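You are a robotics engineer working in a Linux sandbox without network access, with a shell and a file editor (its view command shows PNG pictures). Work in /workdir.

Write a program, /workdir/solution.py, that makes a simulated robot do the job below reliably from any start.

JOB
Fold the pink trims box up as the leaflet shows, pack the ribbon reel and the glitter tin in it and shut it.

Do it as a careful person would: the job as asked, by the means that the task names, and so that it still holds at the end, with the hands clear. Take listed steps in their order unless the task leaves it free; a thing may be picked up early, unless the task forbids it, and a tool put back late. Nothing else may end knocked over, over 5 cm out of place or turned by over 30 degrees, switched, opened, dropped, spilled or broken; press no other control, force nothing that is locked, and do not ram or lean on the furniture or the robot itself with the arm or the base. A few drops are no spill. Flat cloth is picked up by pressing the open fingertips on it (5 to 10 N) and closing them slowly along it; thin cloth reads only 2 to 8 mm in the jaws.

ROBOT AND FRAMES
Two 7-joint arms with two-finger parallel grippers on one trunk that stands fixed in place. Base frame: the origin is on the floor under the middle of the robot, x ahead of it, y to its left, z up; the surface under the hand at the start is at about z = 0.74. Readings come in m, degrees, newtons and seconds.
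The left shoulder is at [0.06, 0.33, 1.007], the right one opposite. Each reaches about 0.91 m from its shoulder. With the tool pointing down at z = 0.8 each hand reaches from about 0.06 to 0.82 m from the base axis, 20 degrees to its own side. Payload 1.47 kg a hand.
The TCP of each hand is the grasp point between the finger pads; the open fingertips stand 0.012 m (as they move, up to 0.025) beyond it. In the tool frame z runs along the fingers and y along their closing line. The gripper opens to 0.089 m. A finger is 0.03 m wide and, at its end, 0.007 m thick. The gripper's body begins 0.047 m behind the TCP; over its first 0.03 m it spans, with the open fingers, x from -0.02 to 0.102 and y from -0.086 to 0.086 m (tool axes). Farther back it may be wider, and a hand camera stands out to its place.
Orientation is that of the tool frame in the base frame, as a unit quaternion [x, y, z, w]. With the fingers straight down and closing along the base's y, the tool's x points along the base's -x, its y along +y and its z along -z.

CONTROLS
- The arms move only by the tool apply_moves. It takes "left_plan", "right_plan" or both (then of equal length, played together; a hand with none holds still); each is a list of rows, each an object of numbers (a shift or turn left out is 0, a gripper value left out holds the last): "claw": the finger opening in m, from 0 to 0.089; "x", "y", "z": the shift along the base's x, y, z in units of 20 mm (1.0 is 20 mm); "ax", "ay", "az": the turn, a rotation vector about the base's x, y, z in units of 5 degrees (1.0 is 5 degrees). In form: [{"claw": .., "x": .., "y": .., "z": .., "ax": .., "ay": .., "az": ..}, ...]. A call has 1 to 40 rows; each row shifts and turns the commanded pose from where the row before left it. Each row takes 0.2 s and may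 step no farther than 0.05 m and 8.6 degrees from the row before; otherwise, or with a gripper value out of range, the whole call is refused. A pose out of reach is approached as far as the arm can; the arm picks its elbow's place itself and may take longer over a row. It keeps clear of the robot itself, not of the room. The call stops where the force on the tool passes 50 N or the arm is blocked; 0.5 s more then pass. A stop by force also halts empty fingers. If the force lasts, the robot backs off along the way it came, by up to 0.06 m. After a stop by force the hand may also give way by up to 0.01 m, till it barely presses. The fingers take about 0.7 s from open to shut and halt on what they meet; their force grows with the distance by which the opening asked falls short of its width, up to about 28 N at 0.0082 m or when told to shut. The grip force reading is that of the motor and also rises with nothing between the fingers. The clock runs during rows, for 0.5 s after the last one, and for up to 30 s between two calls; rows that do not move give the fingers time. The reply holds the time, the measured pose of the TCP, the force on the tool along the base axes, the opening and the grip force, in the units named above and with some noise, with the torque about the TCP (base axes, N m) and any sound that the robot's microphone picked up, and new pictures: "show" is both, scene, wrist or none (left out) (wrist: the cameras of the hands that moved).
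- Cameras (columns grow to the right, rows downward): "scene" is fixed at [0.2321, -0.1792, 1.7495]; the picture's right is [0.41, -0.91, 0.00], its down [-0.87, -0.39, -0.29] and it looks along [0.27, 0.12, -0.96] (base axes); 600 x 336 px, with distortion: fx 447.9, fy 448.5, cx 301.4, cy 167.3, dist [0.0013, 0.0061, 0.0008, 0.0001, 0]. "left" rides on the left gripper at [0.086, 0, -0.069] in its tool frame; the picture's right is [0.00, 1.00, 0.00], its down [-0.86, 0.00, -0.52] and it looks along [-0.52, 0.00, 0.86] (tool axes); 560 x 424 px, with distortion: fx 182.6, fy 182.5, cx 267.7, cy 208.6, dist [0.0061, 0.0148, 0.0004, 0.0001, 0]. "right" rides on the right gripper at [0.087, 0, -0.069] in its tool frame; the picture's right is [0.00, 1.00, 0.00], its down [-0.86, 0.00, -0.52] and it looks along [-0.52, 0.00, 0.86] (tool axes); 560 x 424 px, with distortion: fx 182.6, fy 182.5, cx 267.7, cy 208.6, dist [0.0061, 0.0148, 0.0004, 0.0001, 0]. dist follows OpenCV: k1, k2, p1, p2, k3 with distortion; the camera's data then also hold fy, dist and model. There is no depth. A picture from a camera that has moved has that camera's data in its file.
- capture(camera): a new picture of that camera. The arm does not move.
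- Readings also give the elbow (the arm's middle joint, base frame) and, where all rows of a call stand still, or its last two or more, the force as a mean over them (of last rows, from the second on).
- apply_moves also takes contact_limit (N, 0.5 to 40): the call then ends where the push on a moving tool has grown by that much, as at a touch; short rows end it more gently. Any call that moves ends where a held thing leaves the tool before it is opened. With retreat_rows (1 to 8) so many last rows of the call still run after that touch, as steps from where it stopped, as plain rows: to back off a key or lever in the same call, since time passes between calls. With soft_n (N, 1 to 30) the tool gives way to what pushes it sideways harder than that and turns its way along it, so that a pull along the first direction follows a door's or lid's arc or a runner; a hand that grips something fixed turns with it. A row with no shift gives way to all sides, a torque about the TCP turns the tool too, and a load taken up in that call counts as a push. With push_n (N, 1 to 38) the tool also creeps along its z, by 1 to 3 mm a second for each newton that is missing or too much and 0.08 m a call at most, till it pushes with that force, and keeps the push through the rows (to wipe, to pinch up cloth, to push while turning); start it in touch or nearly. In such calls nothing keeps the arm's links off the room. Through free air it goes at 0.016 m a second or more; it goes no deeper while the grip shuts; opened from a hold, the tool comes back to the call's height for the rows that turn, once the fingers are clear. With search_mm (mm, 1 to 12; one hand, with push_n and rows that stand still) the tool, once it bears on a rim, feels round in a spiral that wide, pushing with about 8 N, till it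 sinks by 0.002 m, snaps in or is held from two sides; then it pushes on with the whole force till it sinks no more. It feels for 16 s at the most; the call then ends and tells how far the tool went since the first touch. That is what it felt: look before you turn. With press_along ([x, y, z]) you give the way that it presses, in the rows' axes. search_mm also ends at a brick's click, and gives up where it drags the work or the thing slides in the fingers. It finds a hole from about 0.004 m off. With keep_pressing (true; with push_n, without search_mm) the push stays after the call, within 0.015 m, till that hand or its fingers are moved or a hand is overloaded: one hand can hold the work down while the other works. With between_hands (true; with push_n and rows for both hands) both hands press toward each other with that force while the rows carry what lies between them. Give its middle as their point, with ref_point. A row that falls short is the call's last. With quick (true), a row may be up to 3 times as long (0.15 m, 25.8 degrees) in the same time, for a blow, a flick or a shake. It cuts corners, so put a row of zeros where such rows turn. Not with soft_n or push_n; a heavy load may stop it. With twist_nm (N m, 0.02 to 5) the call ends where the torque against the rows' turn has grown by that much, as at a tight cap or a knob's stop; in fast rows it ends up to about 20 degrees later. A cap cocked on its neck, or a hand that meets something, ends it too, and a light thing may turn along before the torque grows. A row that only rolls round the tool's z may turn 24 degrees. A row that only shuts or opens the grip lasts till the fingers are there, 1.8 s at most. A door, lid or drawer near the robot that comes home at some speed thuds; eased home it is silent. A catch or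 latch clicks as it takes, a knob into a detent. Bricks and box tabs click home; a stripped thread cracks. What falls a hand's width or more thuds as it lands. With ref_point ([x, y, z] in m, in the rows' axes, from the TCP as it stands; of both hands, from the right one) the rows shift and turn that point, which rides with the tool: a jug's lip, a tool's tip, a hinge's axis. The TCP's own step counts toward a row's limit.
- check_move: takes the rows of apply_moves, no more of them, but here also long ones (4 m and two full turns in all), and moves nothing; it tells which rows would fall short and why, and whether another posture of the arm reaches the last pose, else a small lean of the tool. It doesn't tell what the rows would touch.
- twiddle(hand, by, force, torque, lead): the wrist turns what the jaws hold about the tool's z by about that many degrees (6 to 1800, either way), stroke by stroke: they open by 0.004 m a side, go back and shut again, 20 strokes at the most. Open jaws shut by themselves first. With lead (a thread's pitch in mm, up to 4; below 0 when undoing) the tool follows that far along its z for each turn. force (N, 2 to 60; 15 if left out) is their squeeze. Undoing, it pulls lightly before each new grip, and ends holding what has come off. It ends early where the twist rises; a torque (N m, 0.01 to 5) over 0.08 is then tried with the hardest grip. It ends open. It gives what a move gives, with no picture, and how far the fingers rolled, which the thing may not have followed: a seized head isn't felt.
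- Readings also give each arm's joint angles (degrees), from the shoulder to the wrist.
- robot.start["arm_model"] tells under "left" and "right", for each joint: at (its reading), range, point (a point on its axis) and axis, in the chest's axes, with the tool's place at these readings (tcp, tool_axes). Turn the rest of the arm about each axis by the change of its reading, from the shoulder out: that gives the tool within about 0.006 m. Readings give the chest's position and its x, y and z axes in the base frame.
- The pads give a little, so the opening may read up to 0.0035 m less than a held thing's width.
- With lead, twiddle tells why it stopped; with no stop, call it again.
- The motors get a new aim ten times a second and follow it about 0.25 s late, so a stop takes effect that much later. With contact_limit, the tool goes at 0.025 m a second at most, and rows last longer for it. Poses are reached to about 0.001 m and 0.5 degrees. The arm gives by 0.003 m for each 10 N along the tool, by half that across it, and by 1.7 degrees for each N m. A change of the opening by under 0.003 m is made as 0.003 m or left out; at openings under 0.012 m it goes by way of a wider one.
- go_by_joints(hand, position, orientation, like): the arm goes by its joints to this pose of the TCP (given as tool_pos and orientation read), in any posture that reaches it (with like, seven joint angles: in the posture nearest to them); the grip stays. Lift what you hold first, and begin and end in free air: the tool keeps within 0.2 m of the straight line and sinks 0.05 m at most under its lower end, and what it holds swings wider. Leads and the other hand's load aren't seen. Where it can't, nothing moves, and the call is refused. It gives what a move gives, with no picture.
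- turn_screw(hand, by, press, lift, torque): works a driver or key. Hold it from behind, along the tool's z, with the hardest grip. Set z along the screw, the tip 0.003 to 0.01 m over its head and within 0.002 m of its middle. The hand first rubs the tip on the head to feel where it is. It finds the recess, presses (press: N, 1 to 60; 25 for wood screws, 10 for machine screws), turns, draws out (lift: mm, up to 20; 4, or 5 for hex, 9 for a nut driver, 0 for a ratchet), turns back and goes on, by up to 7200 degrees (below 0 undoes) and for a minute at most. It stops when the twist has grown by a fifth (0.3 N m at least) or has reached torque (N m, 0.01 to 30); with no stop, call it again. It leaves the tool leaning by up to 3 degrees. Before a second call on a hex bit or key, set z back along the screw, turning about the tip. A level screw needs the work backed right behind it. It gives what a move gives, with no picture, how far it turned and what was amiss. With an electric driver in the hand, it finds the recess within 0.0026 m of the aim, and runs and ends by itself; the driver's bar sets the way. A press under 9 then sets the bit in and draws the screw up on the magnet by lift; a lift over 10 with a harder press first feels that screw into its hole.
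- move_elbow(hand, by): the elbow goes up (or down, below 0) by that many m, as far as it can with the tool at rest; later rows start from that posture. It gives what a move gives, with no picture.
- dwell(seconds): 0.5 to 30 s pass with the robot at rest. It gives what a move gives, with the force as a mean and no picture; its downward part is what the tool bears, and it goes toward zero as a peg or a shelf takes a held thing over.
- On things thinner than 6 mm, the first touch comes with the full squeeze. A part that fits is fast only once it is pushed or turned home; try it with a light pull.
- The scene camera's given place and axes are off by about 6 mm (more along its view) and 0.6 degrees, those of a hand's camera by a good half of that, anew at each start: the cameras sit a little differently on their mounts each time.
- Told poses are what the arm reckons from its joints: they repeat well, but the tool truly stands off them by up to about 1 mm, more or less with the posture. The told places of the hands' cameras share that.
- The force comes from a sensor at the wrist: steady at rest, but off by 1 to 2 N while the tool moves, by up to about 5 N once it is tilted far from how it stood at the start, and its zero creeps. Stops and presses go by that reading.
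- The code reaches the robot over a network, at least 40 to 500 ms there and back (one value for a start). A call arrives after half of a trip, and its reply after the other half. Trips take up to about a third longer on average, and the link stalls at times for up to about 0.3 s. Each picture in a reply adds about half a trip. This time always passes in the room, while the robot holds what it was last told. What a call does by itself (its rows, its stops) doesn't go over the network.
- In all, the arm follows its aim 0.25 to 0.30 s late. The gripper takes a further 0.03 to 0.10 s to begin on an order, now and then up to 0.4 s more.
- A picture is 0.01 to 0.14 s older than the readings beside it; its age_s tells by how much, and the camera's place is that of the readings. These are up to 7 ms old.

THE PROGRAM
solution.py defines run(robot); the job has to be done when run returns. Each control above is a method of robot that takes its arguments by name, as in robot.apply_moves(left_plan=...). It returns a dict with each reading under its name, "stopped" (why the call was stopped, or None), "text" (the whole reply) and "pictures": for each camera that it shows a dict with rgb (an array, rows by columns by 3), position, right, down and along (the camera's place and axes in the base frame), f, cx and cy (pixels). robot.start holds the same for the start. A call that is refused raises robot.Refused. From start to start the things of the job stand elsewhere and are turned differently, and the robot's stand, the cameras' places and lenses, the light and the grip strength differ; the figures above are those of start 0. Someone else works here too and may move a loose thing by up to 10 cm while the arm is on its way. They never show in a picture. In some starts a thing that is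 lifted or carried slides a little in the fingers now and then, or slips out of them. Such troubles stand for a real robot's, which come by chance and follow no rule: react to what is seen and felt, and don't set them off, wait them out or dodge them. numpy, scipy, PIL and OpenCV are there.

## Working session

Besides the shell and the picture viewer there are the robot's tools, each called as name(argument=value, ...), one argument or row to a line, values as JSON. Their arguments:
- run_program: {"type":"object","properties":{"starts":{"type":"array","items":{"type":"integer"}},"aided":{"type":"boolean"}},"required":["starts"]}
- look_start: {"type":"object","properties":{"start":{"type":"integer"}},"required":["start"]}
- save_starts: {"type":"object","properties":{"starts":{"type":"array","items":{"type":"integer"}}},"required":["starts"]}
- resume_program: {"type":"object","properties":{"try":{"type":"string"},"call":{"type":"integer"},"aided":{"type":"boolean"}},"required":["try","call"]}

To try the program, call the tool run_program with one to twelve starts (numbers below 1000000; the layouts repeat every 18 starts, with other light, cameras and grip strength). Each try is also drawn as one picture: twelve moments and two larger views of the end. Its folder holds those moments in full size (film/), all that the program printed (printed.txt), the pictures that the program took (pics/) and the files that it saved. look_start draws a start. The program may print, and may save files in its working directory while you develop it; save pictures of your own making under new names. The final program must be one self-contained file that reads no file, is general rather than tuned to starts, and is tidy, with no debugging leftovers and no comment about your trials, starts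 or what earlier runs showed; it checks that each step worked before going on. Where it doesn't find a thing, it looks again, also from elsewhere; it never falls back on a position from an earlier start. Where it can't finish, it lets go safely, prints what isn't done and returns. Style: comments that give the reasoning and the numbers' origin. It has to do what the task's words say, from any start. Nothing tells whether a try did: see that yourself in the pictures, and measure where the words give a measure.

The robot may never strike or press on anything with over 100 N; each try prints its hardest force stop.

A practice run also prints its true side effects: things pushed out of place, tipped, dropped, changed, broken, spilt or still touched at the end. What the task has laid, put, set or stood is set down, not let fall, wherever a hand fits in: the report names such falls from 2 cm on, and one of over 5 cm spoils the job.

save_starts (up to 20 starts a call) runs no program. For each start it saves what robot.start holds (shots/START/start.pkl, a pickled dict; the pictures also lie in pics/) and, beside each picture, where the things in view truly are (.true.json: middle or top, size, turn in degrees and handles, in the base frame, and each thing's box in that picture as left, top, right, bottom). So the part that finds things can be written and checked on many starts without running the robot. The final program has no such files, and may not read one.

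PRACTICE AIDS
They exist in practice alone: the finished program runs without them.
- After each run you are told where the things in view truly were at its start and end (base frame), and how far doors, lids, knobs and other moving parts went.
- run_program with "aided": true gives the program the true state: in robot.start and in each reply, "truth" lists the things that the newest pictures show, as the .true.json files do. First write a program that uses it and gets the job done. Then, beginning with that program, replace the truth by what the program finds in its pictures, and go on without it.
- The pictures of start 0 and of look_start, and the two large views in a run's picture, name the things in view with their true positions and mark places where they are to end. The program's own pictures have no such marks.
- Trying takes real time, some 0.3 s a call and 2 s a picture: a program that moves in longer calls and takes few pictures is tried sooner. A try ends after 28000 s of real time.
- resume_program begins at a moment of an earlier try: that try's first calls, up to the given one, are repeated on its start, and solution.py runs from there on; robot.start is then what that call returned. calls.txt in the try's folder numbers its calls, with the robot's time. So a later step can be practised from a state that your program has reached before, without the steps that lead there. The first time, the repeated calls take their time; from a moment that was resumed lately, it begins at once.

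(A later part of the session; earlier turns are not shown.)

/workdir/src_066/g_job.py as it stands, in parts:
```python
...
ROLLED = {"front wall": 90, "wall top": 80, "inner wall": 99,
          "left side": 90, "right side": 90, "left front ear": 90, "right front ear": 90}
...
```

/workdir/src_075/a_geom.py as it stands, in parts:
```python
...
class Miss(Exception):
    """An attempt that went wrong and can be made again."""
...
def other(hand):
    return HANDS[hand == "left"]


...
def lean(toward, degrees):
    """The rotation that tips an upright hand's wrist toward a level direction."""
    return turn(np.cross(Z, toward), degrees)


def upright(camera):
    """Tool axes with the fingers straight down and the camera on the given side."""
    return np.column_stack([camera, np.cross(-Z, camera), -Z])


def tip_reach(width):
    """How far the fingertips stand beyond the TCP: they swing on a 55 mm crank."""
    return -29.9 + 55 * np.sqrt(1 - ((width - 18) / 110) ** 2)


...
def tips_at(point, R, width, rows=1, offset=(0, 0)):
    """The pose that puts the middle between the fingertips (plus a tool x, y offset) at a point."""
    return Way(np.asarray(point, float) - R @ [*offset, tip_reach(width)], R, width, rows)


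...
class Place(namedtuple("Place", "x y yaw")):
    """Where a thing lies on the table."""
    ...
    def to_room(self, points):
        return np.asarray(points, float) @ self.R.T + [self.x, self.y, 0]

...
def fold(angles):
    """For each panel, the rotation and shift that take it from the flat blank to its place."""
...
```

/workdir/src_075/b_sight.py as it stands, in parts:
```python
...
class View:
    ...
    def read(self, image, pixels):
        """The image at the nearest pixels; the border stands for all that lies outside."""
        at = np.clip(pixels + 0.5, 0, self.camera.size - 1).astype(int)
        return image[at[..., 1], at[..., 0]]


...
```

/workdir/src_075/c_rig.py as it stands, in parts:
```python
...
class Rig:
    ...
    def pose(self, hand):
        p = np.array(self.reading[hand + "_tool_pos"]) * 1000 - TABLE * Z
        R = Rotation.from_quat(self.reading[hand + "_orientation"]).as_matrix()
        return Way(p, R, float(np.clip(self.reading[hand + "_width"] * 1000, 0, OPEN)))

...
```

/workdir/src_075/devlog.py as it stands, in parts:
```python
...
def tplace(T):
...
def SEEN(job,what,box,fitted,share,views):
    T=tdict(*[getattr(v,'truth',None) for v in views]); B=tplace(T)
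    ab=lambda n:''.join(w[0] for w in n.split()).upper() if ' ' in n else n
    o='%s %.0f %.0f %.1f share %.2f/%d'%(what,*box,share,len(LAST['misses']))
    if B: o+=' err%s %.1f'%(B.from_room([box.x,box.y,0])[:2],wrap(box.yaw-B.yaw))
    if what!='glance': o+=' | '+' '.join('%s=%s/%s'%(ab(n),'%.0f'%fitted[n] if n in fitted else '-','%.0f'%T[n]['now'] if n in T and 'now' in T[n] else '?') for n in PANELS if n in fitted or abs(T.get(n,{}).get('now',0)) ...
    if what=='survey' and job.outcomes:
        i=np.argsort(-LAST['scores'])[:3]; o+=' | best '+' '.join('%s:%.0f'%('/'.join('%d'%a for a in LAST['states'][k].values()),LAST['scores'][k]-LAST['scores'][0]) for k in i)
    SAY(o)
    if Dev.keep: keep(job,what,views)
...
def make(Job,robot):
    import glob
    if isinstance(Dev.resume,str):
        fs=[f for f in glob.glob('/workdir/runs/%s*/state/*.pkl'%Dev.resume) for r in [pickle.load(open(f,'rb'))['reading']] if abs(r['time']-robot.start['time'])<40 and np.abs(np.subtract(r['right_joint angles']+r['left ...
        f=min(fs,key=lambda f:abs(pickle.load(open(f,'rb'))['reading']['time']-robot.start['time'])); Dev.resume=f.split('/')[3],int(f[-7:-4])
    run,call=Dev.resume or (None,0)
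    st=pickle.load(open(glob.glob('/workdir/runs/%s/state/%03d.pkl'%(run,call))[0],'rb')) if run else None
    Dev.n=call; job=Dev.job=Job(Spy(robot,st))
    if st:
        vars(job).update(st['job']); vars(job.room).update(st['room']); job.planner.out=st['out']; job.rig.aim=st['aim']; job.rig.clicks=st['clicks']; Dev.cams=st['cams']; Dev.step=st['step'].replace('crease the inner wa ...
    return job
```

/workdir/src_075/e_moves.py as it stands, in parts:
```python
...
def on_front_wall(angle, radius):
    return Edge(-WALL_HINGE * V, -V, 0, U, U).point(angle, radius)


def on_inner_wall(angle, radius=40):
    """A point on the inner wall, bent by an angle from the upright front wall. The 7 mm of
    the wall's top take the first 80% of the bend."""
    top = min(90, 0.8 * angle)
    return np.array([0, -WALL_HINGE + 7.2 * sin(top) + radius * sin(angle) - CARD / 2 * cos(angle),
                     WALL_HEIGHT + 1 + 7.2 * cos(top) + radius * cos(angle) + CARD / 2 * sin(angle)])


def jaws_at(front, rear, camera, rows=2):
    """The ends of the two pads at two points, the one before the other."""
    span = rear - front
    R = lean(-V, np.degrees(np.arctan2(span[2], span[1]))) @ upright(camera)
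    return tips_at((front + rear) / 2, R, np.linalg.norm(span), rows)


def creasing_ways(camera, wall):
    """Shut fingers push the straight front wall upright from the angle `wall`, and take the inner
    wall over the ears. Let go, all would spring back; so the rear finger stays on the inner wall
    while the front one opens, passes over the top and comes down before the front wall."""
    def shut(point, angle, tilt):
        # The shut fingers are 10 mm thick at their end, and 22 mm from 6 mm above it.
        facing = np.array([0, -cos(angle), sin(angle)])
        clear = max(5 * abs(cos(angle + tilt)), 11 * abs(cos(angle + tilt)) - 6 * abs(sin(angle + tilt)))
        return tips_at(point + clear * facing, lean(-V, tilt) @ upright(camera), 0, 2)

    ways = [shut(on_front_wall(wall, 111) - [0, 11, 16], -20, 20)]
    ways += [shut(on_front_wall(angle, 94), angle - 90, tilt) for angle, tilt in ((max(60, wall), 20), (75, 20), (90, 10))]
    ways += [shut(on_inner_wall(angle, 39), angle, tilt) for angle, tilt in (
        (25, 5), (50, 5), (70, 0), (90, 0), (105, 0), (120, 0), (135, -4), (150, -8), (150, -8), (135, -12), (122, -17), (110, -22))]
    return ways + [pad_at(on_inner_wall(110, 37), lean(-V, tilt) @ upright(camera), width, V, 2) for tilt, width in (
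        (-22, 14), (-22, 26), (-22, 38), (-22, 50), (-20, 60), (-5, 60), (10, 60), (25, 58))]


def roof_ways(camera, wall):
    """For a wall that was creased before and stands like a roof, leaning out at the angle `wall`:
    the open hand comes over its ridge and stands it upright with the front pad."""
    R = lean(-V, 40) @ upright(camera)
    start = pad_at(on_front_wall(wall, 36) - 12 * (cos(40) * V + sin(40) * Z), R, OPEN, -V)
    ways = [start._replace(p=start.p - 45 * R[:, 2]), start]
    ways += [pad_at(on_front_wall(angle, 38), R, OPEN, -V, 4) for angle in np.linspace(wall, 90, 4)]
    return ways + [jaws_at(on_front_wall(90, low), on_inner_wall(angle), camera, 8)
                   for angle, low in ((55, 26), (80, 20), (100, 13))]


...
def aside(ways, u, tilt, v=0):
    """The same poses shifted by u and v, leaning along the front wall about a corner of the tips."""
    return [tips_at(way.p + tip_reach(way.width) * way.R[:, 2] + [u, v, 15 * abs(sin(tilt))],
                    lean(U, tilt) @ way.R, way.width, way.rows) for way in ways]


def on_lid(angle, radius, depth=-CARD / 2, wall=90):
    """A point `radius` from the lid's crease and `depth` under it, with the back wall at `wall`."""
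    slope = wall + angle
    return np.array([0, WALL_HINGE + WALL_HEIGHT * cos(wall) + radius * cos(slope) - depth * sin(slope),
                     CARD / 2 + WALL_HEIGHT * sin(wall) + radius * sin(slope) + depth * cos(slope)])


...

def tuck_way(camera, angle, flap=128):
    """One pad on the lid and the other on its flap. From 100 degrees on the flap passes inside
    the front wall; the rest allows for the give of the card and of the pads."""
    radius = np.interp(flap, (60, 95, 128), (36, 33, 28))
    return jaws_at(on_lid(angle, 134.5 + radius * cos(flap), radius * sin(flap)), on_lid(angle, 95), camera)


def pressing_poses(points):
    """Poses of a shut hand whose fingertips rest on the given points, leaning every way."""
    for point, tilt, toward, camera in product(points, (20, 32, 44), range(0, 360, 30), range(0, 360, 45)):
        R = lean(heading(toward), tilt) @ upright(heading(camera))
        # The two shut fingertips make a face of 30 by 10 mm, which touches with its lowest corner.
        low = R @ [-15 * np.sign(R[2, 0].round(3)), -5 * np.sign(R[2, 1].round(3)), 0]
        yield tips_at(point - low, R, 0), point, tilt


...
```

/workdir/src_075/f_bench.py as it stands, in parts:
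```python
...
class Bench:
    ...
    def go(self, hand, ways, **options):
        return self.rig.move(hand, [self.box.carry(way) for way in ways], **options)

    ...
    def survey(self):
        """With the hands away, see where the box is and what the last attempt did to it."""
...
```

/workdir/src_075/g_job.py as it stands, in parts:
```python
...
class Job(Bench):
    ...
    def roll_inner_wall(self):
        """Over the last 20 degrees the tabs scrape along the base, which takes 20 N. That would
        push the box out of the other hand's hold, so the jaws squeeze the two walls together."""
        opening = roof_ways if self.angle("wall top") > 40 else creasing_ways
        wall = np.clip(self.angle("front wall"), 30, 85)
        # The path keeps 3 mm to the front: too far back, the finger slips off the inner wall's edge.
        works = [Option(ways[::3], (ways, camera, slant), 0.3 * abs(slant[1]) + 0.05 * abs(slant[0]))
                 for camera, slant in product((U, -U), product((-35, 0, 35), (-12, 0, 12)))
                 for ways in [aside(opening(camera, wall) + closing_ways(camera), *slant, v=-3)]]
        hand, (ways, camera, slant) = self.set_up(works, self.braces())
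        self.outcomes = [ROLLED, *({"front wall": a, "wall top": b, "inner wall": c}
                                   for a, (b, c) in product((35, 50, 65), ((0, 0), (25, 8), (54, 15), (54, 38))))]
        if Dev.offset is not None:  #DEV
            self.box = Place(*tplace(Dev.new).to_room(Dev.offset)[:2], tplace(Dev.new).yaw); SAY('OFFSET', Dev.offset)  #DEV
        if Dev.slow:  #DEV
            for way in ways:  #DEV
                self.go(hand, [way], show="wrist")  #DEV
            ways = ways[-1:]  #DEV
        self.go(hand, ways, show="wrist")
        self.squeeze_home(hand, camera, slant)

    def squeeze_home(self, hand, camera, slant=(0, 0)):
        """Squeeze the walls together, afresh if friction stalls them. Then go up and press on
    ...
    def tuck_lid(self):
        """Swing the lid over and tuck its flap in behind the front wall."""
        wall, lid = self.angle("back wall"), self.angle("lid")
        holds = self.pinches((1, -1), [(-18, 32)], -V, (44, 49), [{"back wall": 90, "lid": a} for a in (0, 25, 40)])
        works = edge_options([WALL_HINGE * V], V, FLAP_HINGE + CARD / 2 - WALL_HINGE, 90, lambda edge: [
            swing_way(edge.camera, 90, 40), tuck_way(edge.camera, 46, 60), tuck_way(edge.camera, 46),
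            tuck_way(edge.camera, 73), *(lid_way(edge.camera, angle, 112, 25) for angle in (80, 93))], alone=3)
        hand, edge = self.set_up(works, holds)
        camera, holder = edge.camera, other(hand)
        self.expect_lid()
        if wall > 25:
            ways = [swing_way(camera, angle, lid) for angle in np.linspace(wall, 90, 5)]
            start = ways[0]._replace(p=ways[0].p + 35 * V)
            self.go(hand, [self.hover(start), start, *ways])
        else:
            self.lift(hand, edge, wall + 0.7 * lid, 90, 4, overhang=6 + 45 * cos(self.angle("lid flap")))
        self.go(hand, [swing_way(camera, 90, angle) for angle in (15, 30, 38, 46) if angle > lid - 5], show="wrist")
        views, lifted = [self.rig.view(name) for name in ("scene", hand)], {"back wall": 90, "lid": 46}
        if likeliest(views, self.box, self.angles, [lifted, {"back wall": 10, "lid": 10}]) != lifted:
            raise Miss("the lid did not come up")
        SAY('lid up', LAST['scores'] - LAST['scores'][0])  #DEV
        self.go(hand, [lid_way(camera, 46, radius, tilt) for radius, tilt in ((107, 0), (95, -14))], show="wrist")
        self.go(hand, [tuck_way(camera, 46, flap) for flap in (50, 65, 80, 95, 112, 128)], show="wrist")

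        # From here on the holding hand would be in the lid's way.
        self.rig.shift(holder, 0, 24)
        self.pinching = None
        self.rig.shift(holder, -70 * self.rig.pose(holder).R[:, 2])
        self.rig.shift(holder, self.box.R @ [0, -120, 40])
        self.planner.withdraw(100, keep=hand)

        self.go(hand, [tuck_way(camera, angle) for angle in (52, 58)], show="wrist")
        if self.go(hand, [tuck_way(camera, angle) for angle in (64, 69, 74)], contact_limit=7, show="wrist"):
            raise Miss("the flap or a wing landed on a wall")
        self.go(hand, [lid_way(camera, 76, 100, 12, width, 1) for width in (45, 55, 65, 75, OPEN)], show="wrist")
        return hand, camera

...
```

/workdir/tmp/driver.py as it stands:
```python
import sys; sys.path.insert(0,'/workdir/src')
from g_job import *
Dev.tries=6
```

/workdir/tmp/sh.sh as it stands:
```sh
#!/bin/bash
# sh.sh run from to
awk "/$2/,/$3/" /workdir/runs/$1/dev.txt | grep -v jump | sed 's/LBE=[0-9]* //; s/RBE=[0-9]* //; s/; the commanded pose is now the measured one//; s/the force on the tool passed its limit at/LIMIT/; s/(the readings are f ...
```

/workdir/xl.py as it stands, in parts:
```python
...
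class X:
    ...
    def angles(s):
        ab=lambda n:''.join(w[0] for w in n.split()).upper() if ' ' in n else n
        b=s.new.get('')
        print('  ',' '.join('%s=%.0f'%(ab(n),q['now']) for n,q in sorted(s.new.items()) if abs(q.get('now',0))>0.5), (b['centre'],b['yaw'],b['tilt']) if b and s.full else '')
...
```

resume_program(
  try="077_start307",
  call=417,
  aided=true,
)

```text
start 307: the program ran to its end; ended at 937 s after 14 calls; force stops 0; side effects: trims box lid is still touched; picture: runs/086_start307/film.png
truly, at the start (base frame, m): pink trims box middle [0.593, -0.159, 0.741], turned 144.0 degrees; ribbon reel middle [0.617, 0.14, 0.755], turned 53.0 degrees; pink trims box inside top [0.592, -0.16, 0.743], turned 144.0 degrees; glitter tin middle [0.545, 0.194, 0.754], turned 53.0 degrees; ribbon board middle [0.581, 0.167, 0.743], turned 53.0 degrees; pink trims box right back ear middle [0.441, -0.169, 0.741], turned to 0.0 degrees (shut 90.0, open 0.0); pink trims box right lid wing middle [0.393, -0.253, 0.741], turned to 0.0 degrees (shut 90.0, open 0.0); pink trims box right side middle [0.498, -0.089, 0.741], turned to -0.0 degrees (shut 90.0, open 0.0); pink trims box back wall middle [0.536, -0.238, 0.741], turned to -0.0 degrees (shut 90.0, open 0.0); pink trims box right front ear middle [0.555, -0.011, 0.741], turned to -0.0 degrees (shut 90.0, open 0.0); pink trims box lid middle [0.481, -0.314, 0.741], turned to -0.0 degrees (shut 90.0, open 0.0); pink trims box lid flap middle [0.429, -0.385, 0.741], turned to 0.0 degrees (shut 90.0, open 0.0); pink trims box left back ear middle [0.632, -0.307, 0.741], turned to 0.0 degrees (shut 90.0, open 0.0); pink trims box left lid wing middle [0.566,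 -0.379, 0.741], turned to 0.0 degrees (shut 90.0, open 0.0); pink trims box front wall middle [0.651, -0.079, 0.741], turned to -0.0 degrees (shut 90.0, open 0.0); pink trims box inner wall middle [0.686, -0.031, 0.741], turned to -0.0 degrees (shut 90.0, open 0.0)
truly, at the end (base frame, m): pink trims box middle [0.591, -0.022, 0.741], turned -160.0 degrees; pink trims box wall top middle [0.567, 0.042, 0.795], turned to 82.1 degrees (shut 90.0, open 0.0); pink trims box lid flap middle [0.569, 0.035, 0.78], turned to 93.6 degrees (shut 90.0, open 0.0); pink trims box front wall middle [0.566, 0.045, 0.768], turned to 89.5 degrees (shut 90.0, open 0.0); pink trims box inner wall middle [0.568, 0.038, 0.769], turned to 97.0 degrees (shut 90.0, open 0.0); pink trims box left front ear middle [0.626, 0.063, 0.768], turned to 89.6 degrees (shut 90.0, open 0.0); pink trims box lid middle [0.592, -0.027, 0.799], turned to 86.1 degrees (shut 90.0, open 0.0); pink trims box right lid wing middle [0.512, -0.052, 0.779], turned to 98.4 degrees (shut 90.0, open 0.0); pink trims box left lid wing middle [0.669, 0.006, 0.779], turned to 99.0 degrees (shut 90.0, open 0.0); pink trims box right side middle [0.505, -0.054, 0.768], turned to 89.8 degrees (shut 90.0, open 0.0); pink trims box left side middle [0.677, 0.009, 0.768], turned to 89.5 degrees (shut 90.0, open 0.0); ribbon board middle [0.581, 0.167, 0.743], turned 53.0 degrees; pink trims box back wall middle [0.615, -0.089, 0.768], turned to 90.5 degrees (shut 90.0, open 0.0); pink trims box left back ear middle [0.672, -0.064, 0.768], turned to 92.3 degrees (shut 90.0, open 0.0); trims box leaflet middle [0.881, -0.214, 0.873], turned -91.0 degrees
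truly, parts that move: pink trims box right back ear turns from 90 (shut) to 0 (open) degrees: 0 at the start, 0 to 0 on the way, 0 at the end; pink trims box right lid wing turns from 90 (shut) to 0 (open) degrees: 0 at the start, 0 to 98.5 on the way, 98.4 at the end; pink trims box right side turns from 90 (shut) to 0 (open) degrees: -0 at the start, -0 to 89.9 on the way, 89.8 at the end; pink trims box back wall turns from 90 (shut) to 0 (open) degrees: -0 at the start, -0 to 90.5 on the way, 90.5 at the end; pink trims box right front ear turns from 90 (shut) to 0 (open) degrees: -0 at the start, -0 to -0 on the way, -0 at the end; pink trims box lid turns from 90 (shut) to 0 (open) degrees: -0 at the start, -0 to 86.1 on the way, 86.1 at the end; pink trims box lid flap turns from 90 (shut) to 0 (open) degrees: 0 at the start, 0 to 138.5 on the way, 93.6 at the end; pink trims box left back ear turns from 90 (shut) to 0 (open) degrees: 0 at the start, 0 to 92.4 on the way, 92.3 at the end
#1   r tip[ -0.  -44.  136.7] e[-0.1 -0.7  0. ] F[-0.5  1.3  0.9] w89 BW=90 LLW=99 lid=43 LF=76 RLW=98 box[-0.2 -4.9]
#2   r tip[ -0.3 -13.8 123.9] e[-0.1 -1.1  0.8] F[-0.2 -0.6  1.8] w24 BW=89 LLW=99 lid=46 LF=136 RLW=98 box[ 0.  -4.4]
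#7   r tip[ -0.7 -23.9 105.2] e[-0.5 -0.   0.7] F[ 0.4 -0.   2.4] w24 BW=90 LLW=99 lid=57 LF=134 RLW=98 box[-0.1  0.4]
#8   r tip[ -0.5 -31.1  85.8] e[-0.5 -0.1  0.1] F[0.9 0.7 1.1] w22 BW=90 LLW=99 lid=68 LF=138 RLW=98 box[-0.5  1.6]
#9   r tip[ -0.2 -33.9  77.1] e[-0.2 -0.7  0.5] F[-0.4  0.7  1.5] w22 BW=90 LLW=99 lid=73 LF=138 RLW=98 box[0.2 1.3]
#10   r tip[ -0.6 -69.   71.2] e[-0.6 -0.3  0. ] F[-0.2  1.1  0.9] w89 BW=90 LLW=99 lid=75 LF=99 RLW=98 box[-0.8 -1.5]
#11   r tip[ -0.3 -80.9  42.5] e[-0.2 -0.3 -0.8] F[0.2 0.3 0.8] w89 BW=90 LLW=99 lid=86 LF=94 RLW=98 box[ -0.2 -12. ]
```

```bash
cd /workdir; cp -r src src_077; python - <<'E'
import re
p='src/e_moves.py'; s=open(p).read()
old=s[s.index('def creasing_ways'):s.index('    ways += [shut(on_inner_wall(angle, 39)')]
new='''def creasing_ways(camera, angles):
    """Shut fingers push the straight front wall upright, and take the inner wall over the ears.
    Let go, all would spring back; so the rear finger stays on the inner wall while the front
    one opens, passes over the top and comes down before the front wall."""
    def behind(edge, depth, gap=-3):
        R = lean(-V, 20) @ upright(camera)
        return tips_at(edge + depth * R[:, 2] - (11 + gap) * np.cross(R[:, 2], -U), R, 0, 2)

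    def shut(point, angle, tilt):
        # The shut fingers are 10 mm thick at their end, and 22 mm from 6 mm above it.
        facing = np.array([0, -cos(angle), sin(angle)])
        clear = max(5 * abs(cos(angle + tilt)), 11 * abs(cos(angle + tilt)) - 6 * abs(sin(angle + tilt)))
        return tips_at(point + clear * facing, lean(-V, tilt) @ upright(camera), 0, 2)

    # The fingers reach well below the edge and then rise faster than it, so that their friction
    # pulls the wall straight. A push along the wall would buckle it at the wrong crease.
    R, shift = fold(angles)["inner wall"]
    edge = R @ (-FRONT_EDGE * V) + shift
    slope = np.degrees(np.arctan2(edge[2], -edge[1] - WALL_HINGE))
    ways = [behind(edge, 29, 11)]
    ways += [behind(on_front_wall(angle, FRONT_EDGE - WALL_HINGE), depth)
             for angle, depth in zip(np.linspace(min(slope, 60), 65, 3), (29, 25, 21))]
    ways += [shut(on_front_wall(angle, 94), angle - 90, tilt) for angle, tilt in ((76, 20), (90, 10))]
'''
s=s.replace(old,new)
s=s.replace('''def roof_ways(camera, wall):
    """For a wall that was creased before and stands like a roof, leaning out at the angle `wall`:
    the open hand comes over its ridge and stands it upright with the front pad."""
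    R = lean''','''def roof_ways(camera, angles):
    """For a wall that was creased before and stands like a roof: the open hand comes over its
    ridge and stands it upright with the front pad."""
    wall = np.clip(angles["front wall"], 30, 85)
    R = lean''')
old=s[s.index('def tuck_way'):s.index('def pressing_poses')]
new='''def tuck_way(camera, angle, flap=138):
    """One pad on the lid and the other on its flap, about equally far from the crease so that
    the card does not slip out. From 100 degrees on the flap passes inside the front wall; the
    rest allows for the give of the pads, and for 2.6 degrees for each mm that the box is off."""
    radius = np.interp(flap, (60, 95, 128), (36, 33, 28))
    return jaws_at(on_lid(angle, 134.5 + radius * cos(flap), radius * sin(flap)), on_lid(angle, 101), camera)


'''
s=s.replace(old,new)
open(p,'w').write(s)

p='src/g_job.py'; s=open(p).read()
s=s.replace('''        opening = roof_ways if self.angle("wall top") > 40 else creasing_ways
        wall = np.clip(self.angle("front wall"), 30, 85)
''','''        opening = roof_ways if self.angle("wall top") + self.angle("inner wall") > 45 else creasing_ways
''')
s=s.replace("aside(opening(camera, wall) + closing_ways","aside(opening(camera, self.angles) + closing_ways")
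s=s.replace('''        self.outcomes = [ROLLED, *({"front wall": a, "wall top": b, "inner wall": c}
                                   for a, (b, c) in product((35, 50, 65), ((0, 0), (25, 8), (54, 15), (54, 38))))]
''','''        self.outcomes = [ROLLED, *({"front wall": wall, "wall top": top, "inner wall": inner} for wall in (35, 50, 65)
                                   for top, inner in ((0, 0), (25, 8), (54, 15), (54, 38), (13, 45)))]
''')
s=s.replace('''            ways = ways[-1:]  #DEV
        self.go(hand, ways, show="wrist")
''','''            ways = ways[-1:]  #DEV
        self.go(hand, ways[:-4], show="wrist")
        if self.go(hand, ways[-4:], contact_limit=20, show="wrist"):
            raise Miss("the fingers landed on the wall")
''')
s=s.replace('''((107, 0), (95, -14))]''','''((107, 0), (101, -14))]''')
s=s.replace('''        self.go(hand, [tuck_way(camera, 46, flap) for flap in (50, 65, 80, 95, 112, 128)], show="wrist")
''','''        self.go(hand, [tuck_way(camera, 46, flap) for flap in (50, 65, 80, 95, 112, 130)], show="wrist")
''')
s=s.replace('''        self.go(hand, [tuck_way(camera, angle) for angle in (52, 58)], show="wrist")
        if self.go(hand, [tuck_way(camera, angle) for angle in (64, 69, 74)], contact_limit=7, show="wrist"):
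''','''        flap = 138 + 5 * min(self.attempt, 2)  # no more than needed, for it costs the flap's spring
        self.go(hand, [tuck_way(camera, angle, flap - 4) for angle in (52, 58)], show="wrist")
        if self.go(hand, [tuck_way(camera, angle, flap) for angle in (64, 69, 74)], contact_limit=7, show="wrist"):
''')
s=s.replace('''        camera, holder = edge.camera, other(hand)
''','''        camera, holder = edge.camera, other(hand)
        if Dev.offset is not None:  #DEV
            self.box = Place(*tplace(Dev.new).to_room(Dev.offset)[:2], tplace(Dev.new).yaw); SAY('OFFSET', Dev.offset)  #DEV
''')
open(p,'w').write(s)

p='src/devlog.py'; s=open(p).read()
s=s.replace("""    return job
""","""    if Dev.foreign is not None:
        rig=job.rig; rig.reading=robot.start; rig.aim={h:rig.pose(h) for h in HANDS}; job.planner.out=list(HANDS); job.views=[]
        job.outcomes=Dev.foreign; job.survey()
    return job
Dev.foreign=None
""")
open(p,'w').write(s)
E
python - <<'E'
import sys; sys.path.insert(0,'/workdir/src')
from g_job import *
for w in creasing_ways(U,{'front wall':40})[:8]: print(w.p+w.R[:,2]*tip_reach(0), w.R[:,2])
for f in (50,65,80,95,112,130,138,148): w=tuck_way(U,74,f); print(f,w.p+w.R[:,2]*tip_reach(w.width), w.R[:,2]*100,w.width)
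E
cat tmp/driver.py > solution.py; cat >> solution.py <<'E'

Dev.resume=('077_start308',196); Dev.stop='wing'; Dev.foreign=[{'front wall':40}]
E
```

```text
[   0.  -168.6   37.2] [ 0.   0.3 -0.9]
[   0.  -155.7   41.8] [ 0.   0.3 -0.9]
[   0.  -139.7   62.7] [ 0.   0.3 -0.9]
[   0.  -120.3   79.4] [ 0.   0.3 -0.9]
[   0.  -105.7   89.9] [ 0.   0.3 -0.9]
[  0.  -82.8  95.5] [ 0.   0.2 -1. ]
[  0.  -59.8  99.8] [ 0.   0.1 -1. ]
[  0.  -39.8  88.2] [ 0.   0.1 -1. ]
50 [  0.  -56.4  77.9] [  0.   19.4 -98.1] 63.668175051753934
65 [  0.  -53.2  74.6] [  0.   32.2 -94.7] 59.10805854150534
80 [  0.  -49.   72.6] [  0.   43.5 -90. ] 52.916910215955475
95 [  0.  -44.6  71.8] [  0.   53.4 -84.5] 46.03717984299224
112 [  0.  -39.9  72.8] [  0.   60.7 -79.5] 37.02909619188223
130 [  0.  -35.8  75.2] [  0.   64.2 -76.6] 27.694370862145362
138 [  0.  -34.1  76.1] [  0.   66.8 -74.4] 23.88655015565355
148 [  0.  -32.1  77.6] [  0.   68.4 -72.9] 19.0282681767452
```

resume_program(
  try="076_start308",
  call=193,
  aided=true,
)

```text
start 308: the program crashed; ended at 464 s after 5 calls; force stops 0; side effects: none; picture: runs/087_start308/film.png
truly, at the start (base frame, m): pink trims box middle [0.459, -0.156, 0.741], turned 169.0 degrees; ribbon reel middle [0.476, 0.114, 0.755], turned -115.0 degrees; pink trims box inside top [0.458, -0.157, 0.743], turned 169.0 degrees; glitter tin middle [0.557, 0.076, 0.754], turned -115.0 degrees; pink trims box back wall middle [0.44, -0.252, 0.741], turned to -0.0 degrees (shut 90.0, open 0.0); pink trims box right side middle [0.343, -0.133, 0.741], turned to -0.0 degrees (shut 90.0, open 0.0); ribbon board middle [0.517, 0.095, 0.743], turned -115.0 degrees; pink trims box right back ear middle [0.325, -0.229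, 0.741], turned to 0.0 degrees (shut 90.0, open 0.0); pink trims box front wall middle [0.477, -0.059, 0.741], turned to -0.0 degrees (shut 90.0, open 0.0); pink trims box left side middle [0.575, -0.178, 0.741], turned to -0.0 degrees (shut 90.0, open 0.0); pink trims box right front ear middle [0.361, -0.038, 0.741], turned to -0.0 degrees (shut 90.0, open 0.0); pink trims box wall top middle [0.483, -0.03, 0.741], turned to -0.0 degrees (shut 90.0, open 0.0); pink trims box left back ear middle [0.556, -0.273, 0.741], turned to 0.0 degrees (shut 90.0, open 0.0); pink trims box lid middle [0.423, -0.343, 0.741], turned to 0.0 degrees (shut 90.0, open 0.0); pink trims box inner wall middle [0.488, -0.001, 0.741], turned to -0.0 degrees (shut 90.0, open 0.0); pink trims box right lid wing middle [0.317, -0.327, 0.741], turned to 0.0 degrees (shut 90.0, open 0.0)
truly, at the end (base frame, m): pink trims box middle [0.458, -0.154, 0.742], turned 170.0 degrees; ribbon reel middle [0.476, 0.114, 0.755], turned -115.0 degrees; pink trims box inside top [0.457, -0.156, 0.743], turned 170.0 degrees; glitter tin middle [0.557, 0.076, 0.754], turned -115.0 degrees; pink trims box right back ear middle [0.378, -0.208, 0.774], turned to 92.0 degrees (shut 90.0, open 0.0); pink trims box left back ear middle [0.513, -0.232, 0.774], turned to 92.7 degrees (shut 90.0, open 0.0); pink trims box right side middle [0.361, -0.137, 0.767], turned to 76.1 degrees (shut 90.0, open 0.0); pink trims box left side middle [0.553, -0.171, 0.768], turned to 77.6 degrees (shut 90.0, open 0.0); pink trims box back wall middle [0.44, -0.251, 0.742], turned to -0.0 degrees (shut 90.0, open 0.0); pink trims box right front ear middle [0.402, -0.069, 0.774], turned to 77.3 degrees (shut 90.0, open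 0.0); pink trims box left front ear middle [0.538, -0.096, 0.774], turned to 83.1 degrees (shut 90.0, open 0.0); pink trims box inner wall middle [0.482, -0.018, 0.794], turned to 1.4 degrees (shut 90.0, open 0.0); pink trims box front wall middle [0.474, -0.062, 0.756], turned to 32.7 degrees (shut 90.0, open 0.0); pink trims box wall top middle [0.478, -0.038, 0.773], turned to 13.5 degrees (shut 90.0, open 0.0); pink trims box lid middle [0.424, -0.343, 0.741], turned to 0.0 degrees (shut 90.0, open 0.0); pink trims box right lid wing middle [0.318, -0.327, 0.742], turned to 0.2 degrees (shut 90.0, open 0.0)
truly, parts that move: pink trims box back wall turns from 90 (shut) to 0 (open) degrees: -0 at the start, -0.1 to 0.2 on the way, -0 at the end; pink trims box right side turns from 90 (shut) to 0 (open) degrees: -0 at the start, -0 to 128 on the way, 76.1 at the end; pink trims box right back ear turns from 90 (shut) to 0 (open) degrees: 0 at the start, 0 to 159.1 on the way, 92 at the end; pink trims box front wall turns from 90 (shut) to 0 (open) degrees: -0 at the start, -0 to 73.2 on the way, 32.7 at the end; pink trims box left side turns from 90 (shut) to 0 (open) degrees: -0 at the start, -0 to 131.7 on the way, 77.6 at the end; pink trims box right front ear turns from 90 (shut) to 0 (open) degrees: -0 at the start, -0 to 134.1 on the way, 77.3 at the end; pink trims box wall top turns from 90 (shut) to 0 (open) degrees: -0 at the start, -0 to 26.6 on the way, 13.5 at the end; pink trims box left back ear turns from 90 (shut) to 0 (open) degrees: 0 at the start, 0 to 159.9 on the way, 92.7 at the end
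Traceback (most recent call last):
  File "/workdir/src/g_job.py", line 375, in run
    job = make(Job, robot)  #DEV
  File "/workdir/src/devlog.py", line 105, in make
    job.outcomes=Dev.foreign; job.survey()
                              ~~~~~~~~~~^^
  File "/workdir/src/f_bench.py", line 133, in survey
    SEEN(self, 'survey', box, fitted, share, views)  #DEV
    ~~~~^^^^^^^^^^^^^^^^^^^^^^^^^^^^^^^^^^^^^^^^^^^
  File "/workdir/src/devlog.py", line 25, in SEEN
    i=np.argsort(-LAST['scores'])[:3]; o+=' | best '+' '.join('%s:%.0f'%('/'.join('%d'%a for a in LAST['states'][k].values()),LAST['scores'][k]-LAST['scores'][0]) for k in i)
                  ~~~~^^^^^^^^^^
KeyError: 'scores'
```

```bash
cd /workdir; sed -i "s/if what=='survey' and job.outcomes:/if what=='survey' and len(job.outcomes)>1:/" src/devlog.py
```

```text
(no output)
```

resume_program(
  try="076_start308",
  call=193,
  aided=true,
)

```text
start 308: the program ran to its end; ended at 536 s after 33 calls; force stops 0; side effects: none; picture: runs/088_start308/film.png
truly, at the start (base frame, m): pink trims box middle [0.459, -0.156, 0.741], turned 169.0 degrees; ribbon reel middle [0.476, 0.114, 0.755], turned -115.0 degrees; pink trims box inside top [0.458, -0.157, 0.743], turned 169.0 degrees; glitter tin middle [0.557, 0.076, 0.754], turned -115.0 degrees; pink trims box back wall middle [0.44, -0.252, 0.741], turned to -0.0 degrees (shut 90.0, open 0.0); pink trims box right side middle [0.343, -0.133, 0.741], turned to -0.0 degrees (shut 90.0, open 0.0); ribbon board middle [0.517, 0.095, 0.743], turned -115.0 degrees; pink trims box right back ear middle [0.325, -0.229, 0.741], turned to 0.0 degrees (shut 90.0, open 0.0); pink trims box front wall middle [0.477, -0.059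, 0.741], turned to -0.0 degrees (shut 90.0, open 0.0); pink trims box left side middle [0.575, -0.178, 0.741], turned to -0.0 degrees (shut 90.0, open 0.0); pink trims box right front ear middle [0.361, -0.038, 0.741], turned to -0.0 degrees (shut 90.0, open 0.0); pink trims box wall top middle [0.483, -0.03, 0.741], turned to -0.0 degrees (shut 90.0, open 0.0); pink trims box left back ear middle [0.556, -0.273, 0.741], turned to 0.0 degrees (shut 90.0, open 0.0); pink trims box lid middle [0.423, -0.343, 0.741], turned to 0.0 degrees (shut 90.0, open 0.0); pink trims box inner wall middle [0.488, -0.001, 0.741], turned to -0.0 degrees (shut 90.0, open 0.0); pink trims box right lid wing middle [0.317, -0.327, 0.741], turned to 0.0 degrees (shut 90.0, open 0.0)
truly, at the end (base frame, m): pink trims box middle [0.457, -0.155, 0.742], turned 170.0 degrees; ribbon reel middle [0.476, 0.114, 0.755], turned -115.0 degrees; pink trims box inside top [0.457, -0.157, 0.743], turned 170.0 degrees; glitter tin middle [0.557, 0.076, 0.754], turned -115.0 degrees; pink trims box lid flap middle [0.408, -0.431, 0.741], turned to -0.0 degrees (shut 90.0, open 0.0); pink trims box right lid wing middle [0.318, -0.328, 0.742], turned to 0.2 degrees (shut 90.0, open 0.0); pink trims box lid middle [0.424, -0.344, 0.741], turned to 0.0 degrees (shut 90.0, open 0.0); ribbon board middle [0.517, 0.095, 0.743], turned -115.0 degrees; pink trims box left lid wing middle [0.528, -0.366, 0.742], turned to 0.3 degrees (shut 90.0, open 0.0); pink trims box right back ear middle [0.384, -0.211, 0.768], turned to 92.0 degrees (shut 90.0, open 0.0); pink trims box back wall middle [0.44, -0.252, 0.742], turned to -0.0 degrees (shut 90.0, open 0.0)
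truly, parts that move: pink trims box back wall turns from 90 (shut) to 0 (open) degrees: -0 at the start, -0.1 to 0.2 on the way, -0 at the end; pink trims box right side turns from 90 (shut) to 0 (open) degrees: -0 at the start, -0 to 90 on the way, 89.8 at the end; pink trims box right back ear turns from 90 (shut) to 0 (open) degrees: 0 at the start, 0 to 92 on the way, 92 at the end; pink trims box front wall turns from 90 (shut) to 0 (open) degrees: -0 at the start, -0 to 89.9 on the way, 89.5 at the end; pink trims box left side turns from 90 (shut) to 0 (open) degrees: -0 at the start, -0 to 90 on the way, 88.8 at the end; pink trims box right front ear turns from 90 (shut) to 0 (open) degrees: -0 at the start, -0 to 89.6 on the way, 89.6 at the end; pink trims box wall top turns from 90 (shut) to 0 (open) degrees: -0 at the start, -0 to 96.7 on the way, 81.8 at the end; pink trims box left back ear turns from 90 (shut) to 0 (open) degrees: 0 at the start, 0 to 92.7 on the way, 92.5 at the end
Stopped: dev stop. Not done: fold up the right lid wing; fold up the left lid wing; fold up the lid flap; pack the ribbon reel; pack the glitter tin; shut the lid.
```

```bash
cd /workdir; tmp/sh.sh 088_start308 "survey" "end real" 200 | grep -v "tip.*w[0-9]*$"
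```

```text
#201 survey 457 -154 170.1 share 0.86/423 err[0.6 0.3] 0.0 | FW=41/33 WT=-/14 RS=76/76 RBE=92/92 RFE=77/77 LS=77/78 LBE=93/93 LFE=81/83
#201 ===== roll the inner wall over 0 real 6 sim 464
#201 plan left  score 27 spare 31 hold [91.5  0.  26. ] z[  0. -53. -85.] x[  0.  85. -53.]
#205 glance 458 -154 169.6 share 0.93/83 err[-0.1  0.1] -0.3
#211 glance 456 -156 169.9 share 0.87/137 err[1.  1.4] -0.0
#213   l tip[  0.4 -41.5  47.6] e[ 0.5 35.1 20.4] F[0.7 2.8 2.4] w26 FW=86 IW=29 LFE=89 LS=89 RFE=89 RS=90 WT=85 box[ 0.  -0.8]
#214   l tip[  0.2 -58.6  31.6] e[ 0.3 -0.2  0.6] F[1.  1.9 2.1] w58 FW=85 IW=30 LFE=89 LS=89 RFE=89 RS=90 WT=83 box[ 0.1 -0.8]
#215   l tip[  0.7 -59.    5.4] e[ 0.7 -0.6 -0.2] F[0.3 2.6 1.3] w35 FW=89 IW=56 LFE=90 LS=90 RFE=90 RS=90 WT=97 box[ 0.2 -1.7]
#217   l tip[  0.2 -68.6   5.6] e[0.2 0.1 0.1] F[1.3 3.4 0.3] w9 FW=90 IW=108 LFE=90 LS=88 RFE=90 RS=90 WT=72 box[ 0.1 -0.8]
#219   l tip[  0.2 -68.4  56.4] e[ 0.2 -0.4 14.4] F[0.6 0.1 2.1] w0 FW=90 IW=97 LFE=90 LS=89 RFE=90 RS=90 WT=82 box[-0.3  1. ] :: heard: click, click row 3: TOUCH
#228 survey 458 -155 169.8 share 0.95/401 err[-0.5 -0.1] -0.1 | FW=88/90 WT=82/82 IW=97/97 RS=89/90 RBE=91/92 RFE=90/? LS=89/89 LBE=93/92 LFE=90/90 | best 88/82/97/90/90/90/90:0 65/13/45:-861 65/54/38
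#228 ===== fold up the right lid wing 0 real 67 sim 532
#229 ===== end real 69 sim 536
```

```bash
cd /workdir; cat tmp/driver.py > solution.py; cat >> solution.py <<'E'

Dev.resume=('077_start308',196); Dev.stop='wing'
Dev.foreign=[ROLLED, *({"front wall": wall, "wall top": top, "inner wall": inner} for wall in (35, 50, 65) for top, inner in ((0, 0), (25, 8), (54, 15), (54, 38), (13, 45)))]
E
```

```text
(no output)
```

resume_program(
  try="076_start308",
  call=219,
  aided=true,
)

```text
start 308: the program ran to its end; ended at 900 s after 164 calls; force stops 0; side effects: none; picture: runs/089_start308/film.png
truly, at the start (base frame, m): pink trims box middle [0.459, -0.156, 0.741], turned 169.0 degrees; ribbon reel middle [0.476, 0.114, 0.755], turned -115.0 degrees; pink trims box inside top [0.458, -0.157, 0.743], turned 169.0 degrees; glitter tin middle [0.557, 0.076, 0.754], turned -115.0 degrees; pink trims box back wall middle [0.44, -0.252, 0.741], turned to -0.0 degrees (shut 90.0, open 0.0); pink trims box right side middle [0.343, -0.133, 0.741], turned to -0.0 degrees (shut 90.0, open 0.0); ribbon board middle [0.517, 0.095, 0.743], turned -115.0 degrees; pink trims box right back ear middle [0.325, -0.229, 0.741], turned to 0.0 degrees (shut 90.0, open 0.0); pink trims box front wall middle [0.477, -0.059, 0.741], turned to -0.0 degrees (shut 90.0, open 0.0); pink trims box left side middle [0.575, -0.178, 0.741], turned to -0.0 degrees (shut 90.0, open 0.0); pink trims box right front ear middle [0.361, -0.038, 0.741], turned to -0.0 degrees (shut 90.0, open 0.0); pink trims box wall top middle [0.483, -0.03, 0.741], turned to -0.0 degrees (shut 90.0, open 0.0); pink trims box left back ear middle [0.556, -0.273, 0.741],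 turned to 0.0 degrees (shut 90.0, open 0.0); pink trims box lid middle [0.423, -0.343, 0.741], turned to 0.0 degrees (shut 90.0, open 0.0); pink trims box inner wall middle [0.488, -0.001, 0.741], turned to -0.0 degrees (shut 90.0, open 0.0); pink trims box right lid wing middle [0.317, -0.327, 0.741], turned to 0.0 degrees (shut 90.0, open 0.0)
truly, at the end (base frame, m): pink trims box middle [0.449, -0.163, 0.742], turned 172.0 degrees; ribbon reel middle [0.476, 0.114, 0.755], turned -115.0 degrees; pink trims box inside top [0.449, -0.165, 0.743], turned 172.0 degrees; glitter tin middle [0.557, 0.076, 0.754], turned -115.0 degrees; pink trims box lid flap middle [0.412, -0.44, 0.742], turned to 0.0 degrees (shut 90.0, open 0.0); pink trims box right lid wing middle [0.317, -0.342, 0.742], turned to 0.3 degrees (shut 90.0, open 0.0); pink trims box lid middle [0.424, -0.353, 0.742], turned to -0.0 degrees (shut 90.0, open 0.0); ribbon board middle [0.517, 0.095, 0.743], turned -115.0 degrees; pink trims box right back ear middle [0.371, -0.221, 0.774], turned to 91.6 degrees (shut 90.0, open 0.0); pink trims box left lid wing middle [0.529, -0.37, 0.742], turned to 1.4 degrees (shut 90.0, open 0.0); pink trims box back wall middle [0.436, -0.261, 0.742], turned to -0.0 degrees (shut 90.0, open 0.0)
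truly, parts that move: pink trims box back wall turns from 90 (shut) to 0 (open) degrees: -0 at the start, -0.6 to 0.6 on the way, -0 at the end; pink trims box right side turns from 90 (shut) to 0 (open) degrees: -0 at the start, -0 to 90 on the way, 76.1 at the end; pink trims box right back ear turns from 90 (shut) to 0 (open) degrees: 0 at the start, 0 to 92 on the way, 91.6 at the end; pink trims box front wall turns from 90 (shut) to 0 (open) degrees: -0 at the start, -0 to 91.3 on the way, 51.8 at the end; pink trims box left side turns from 90 (shut) to 0 (open) degrees: -0 at the start, -0 to 90.4 on the way, 78.5 at the end; pink trims box right front ear turns from 90 (shut) to 0 (open) degrees: -0 at the start, -0 to 108.1 on the way, 77.3 at the end; pink trims box wall top turns from 90 (shut) to 0 (open) degrees: -0 at the start, -9.1 to 26.1 on the way, 2 at the end; pink trims box left back ear turns from 90 (shut) to 0 (open) degrees: 0 at the start, 0 to 92.7 on the way, 92.4 at the end
While trying to roll the inner wall over: the inner wall did not come home.
While trying to roll the inner wall over: the inner wall did not come home.
While trying to roll the inner wall over: the inner wall did not come home.
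While trying to roll the inner wall over: the inner wall did not come home.
While trying to roll the inner wall over: the fingers landed on the wall.
While trying to roll the inner wall over: the fingers landed on the wall.
Stopped: 6 attempts to roll the inner wall over failed. Not done: roll the inner wall over; press the tabs into their slots; fold up the right lid wing; fold up the left lid wing; fold up the lid flap; pack the ribbon reel; pack the glitter tin; shut the lid.
```

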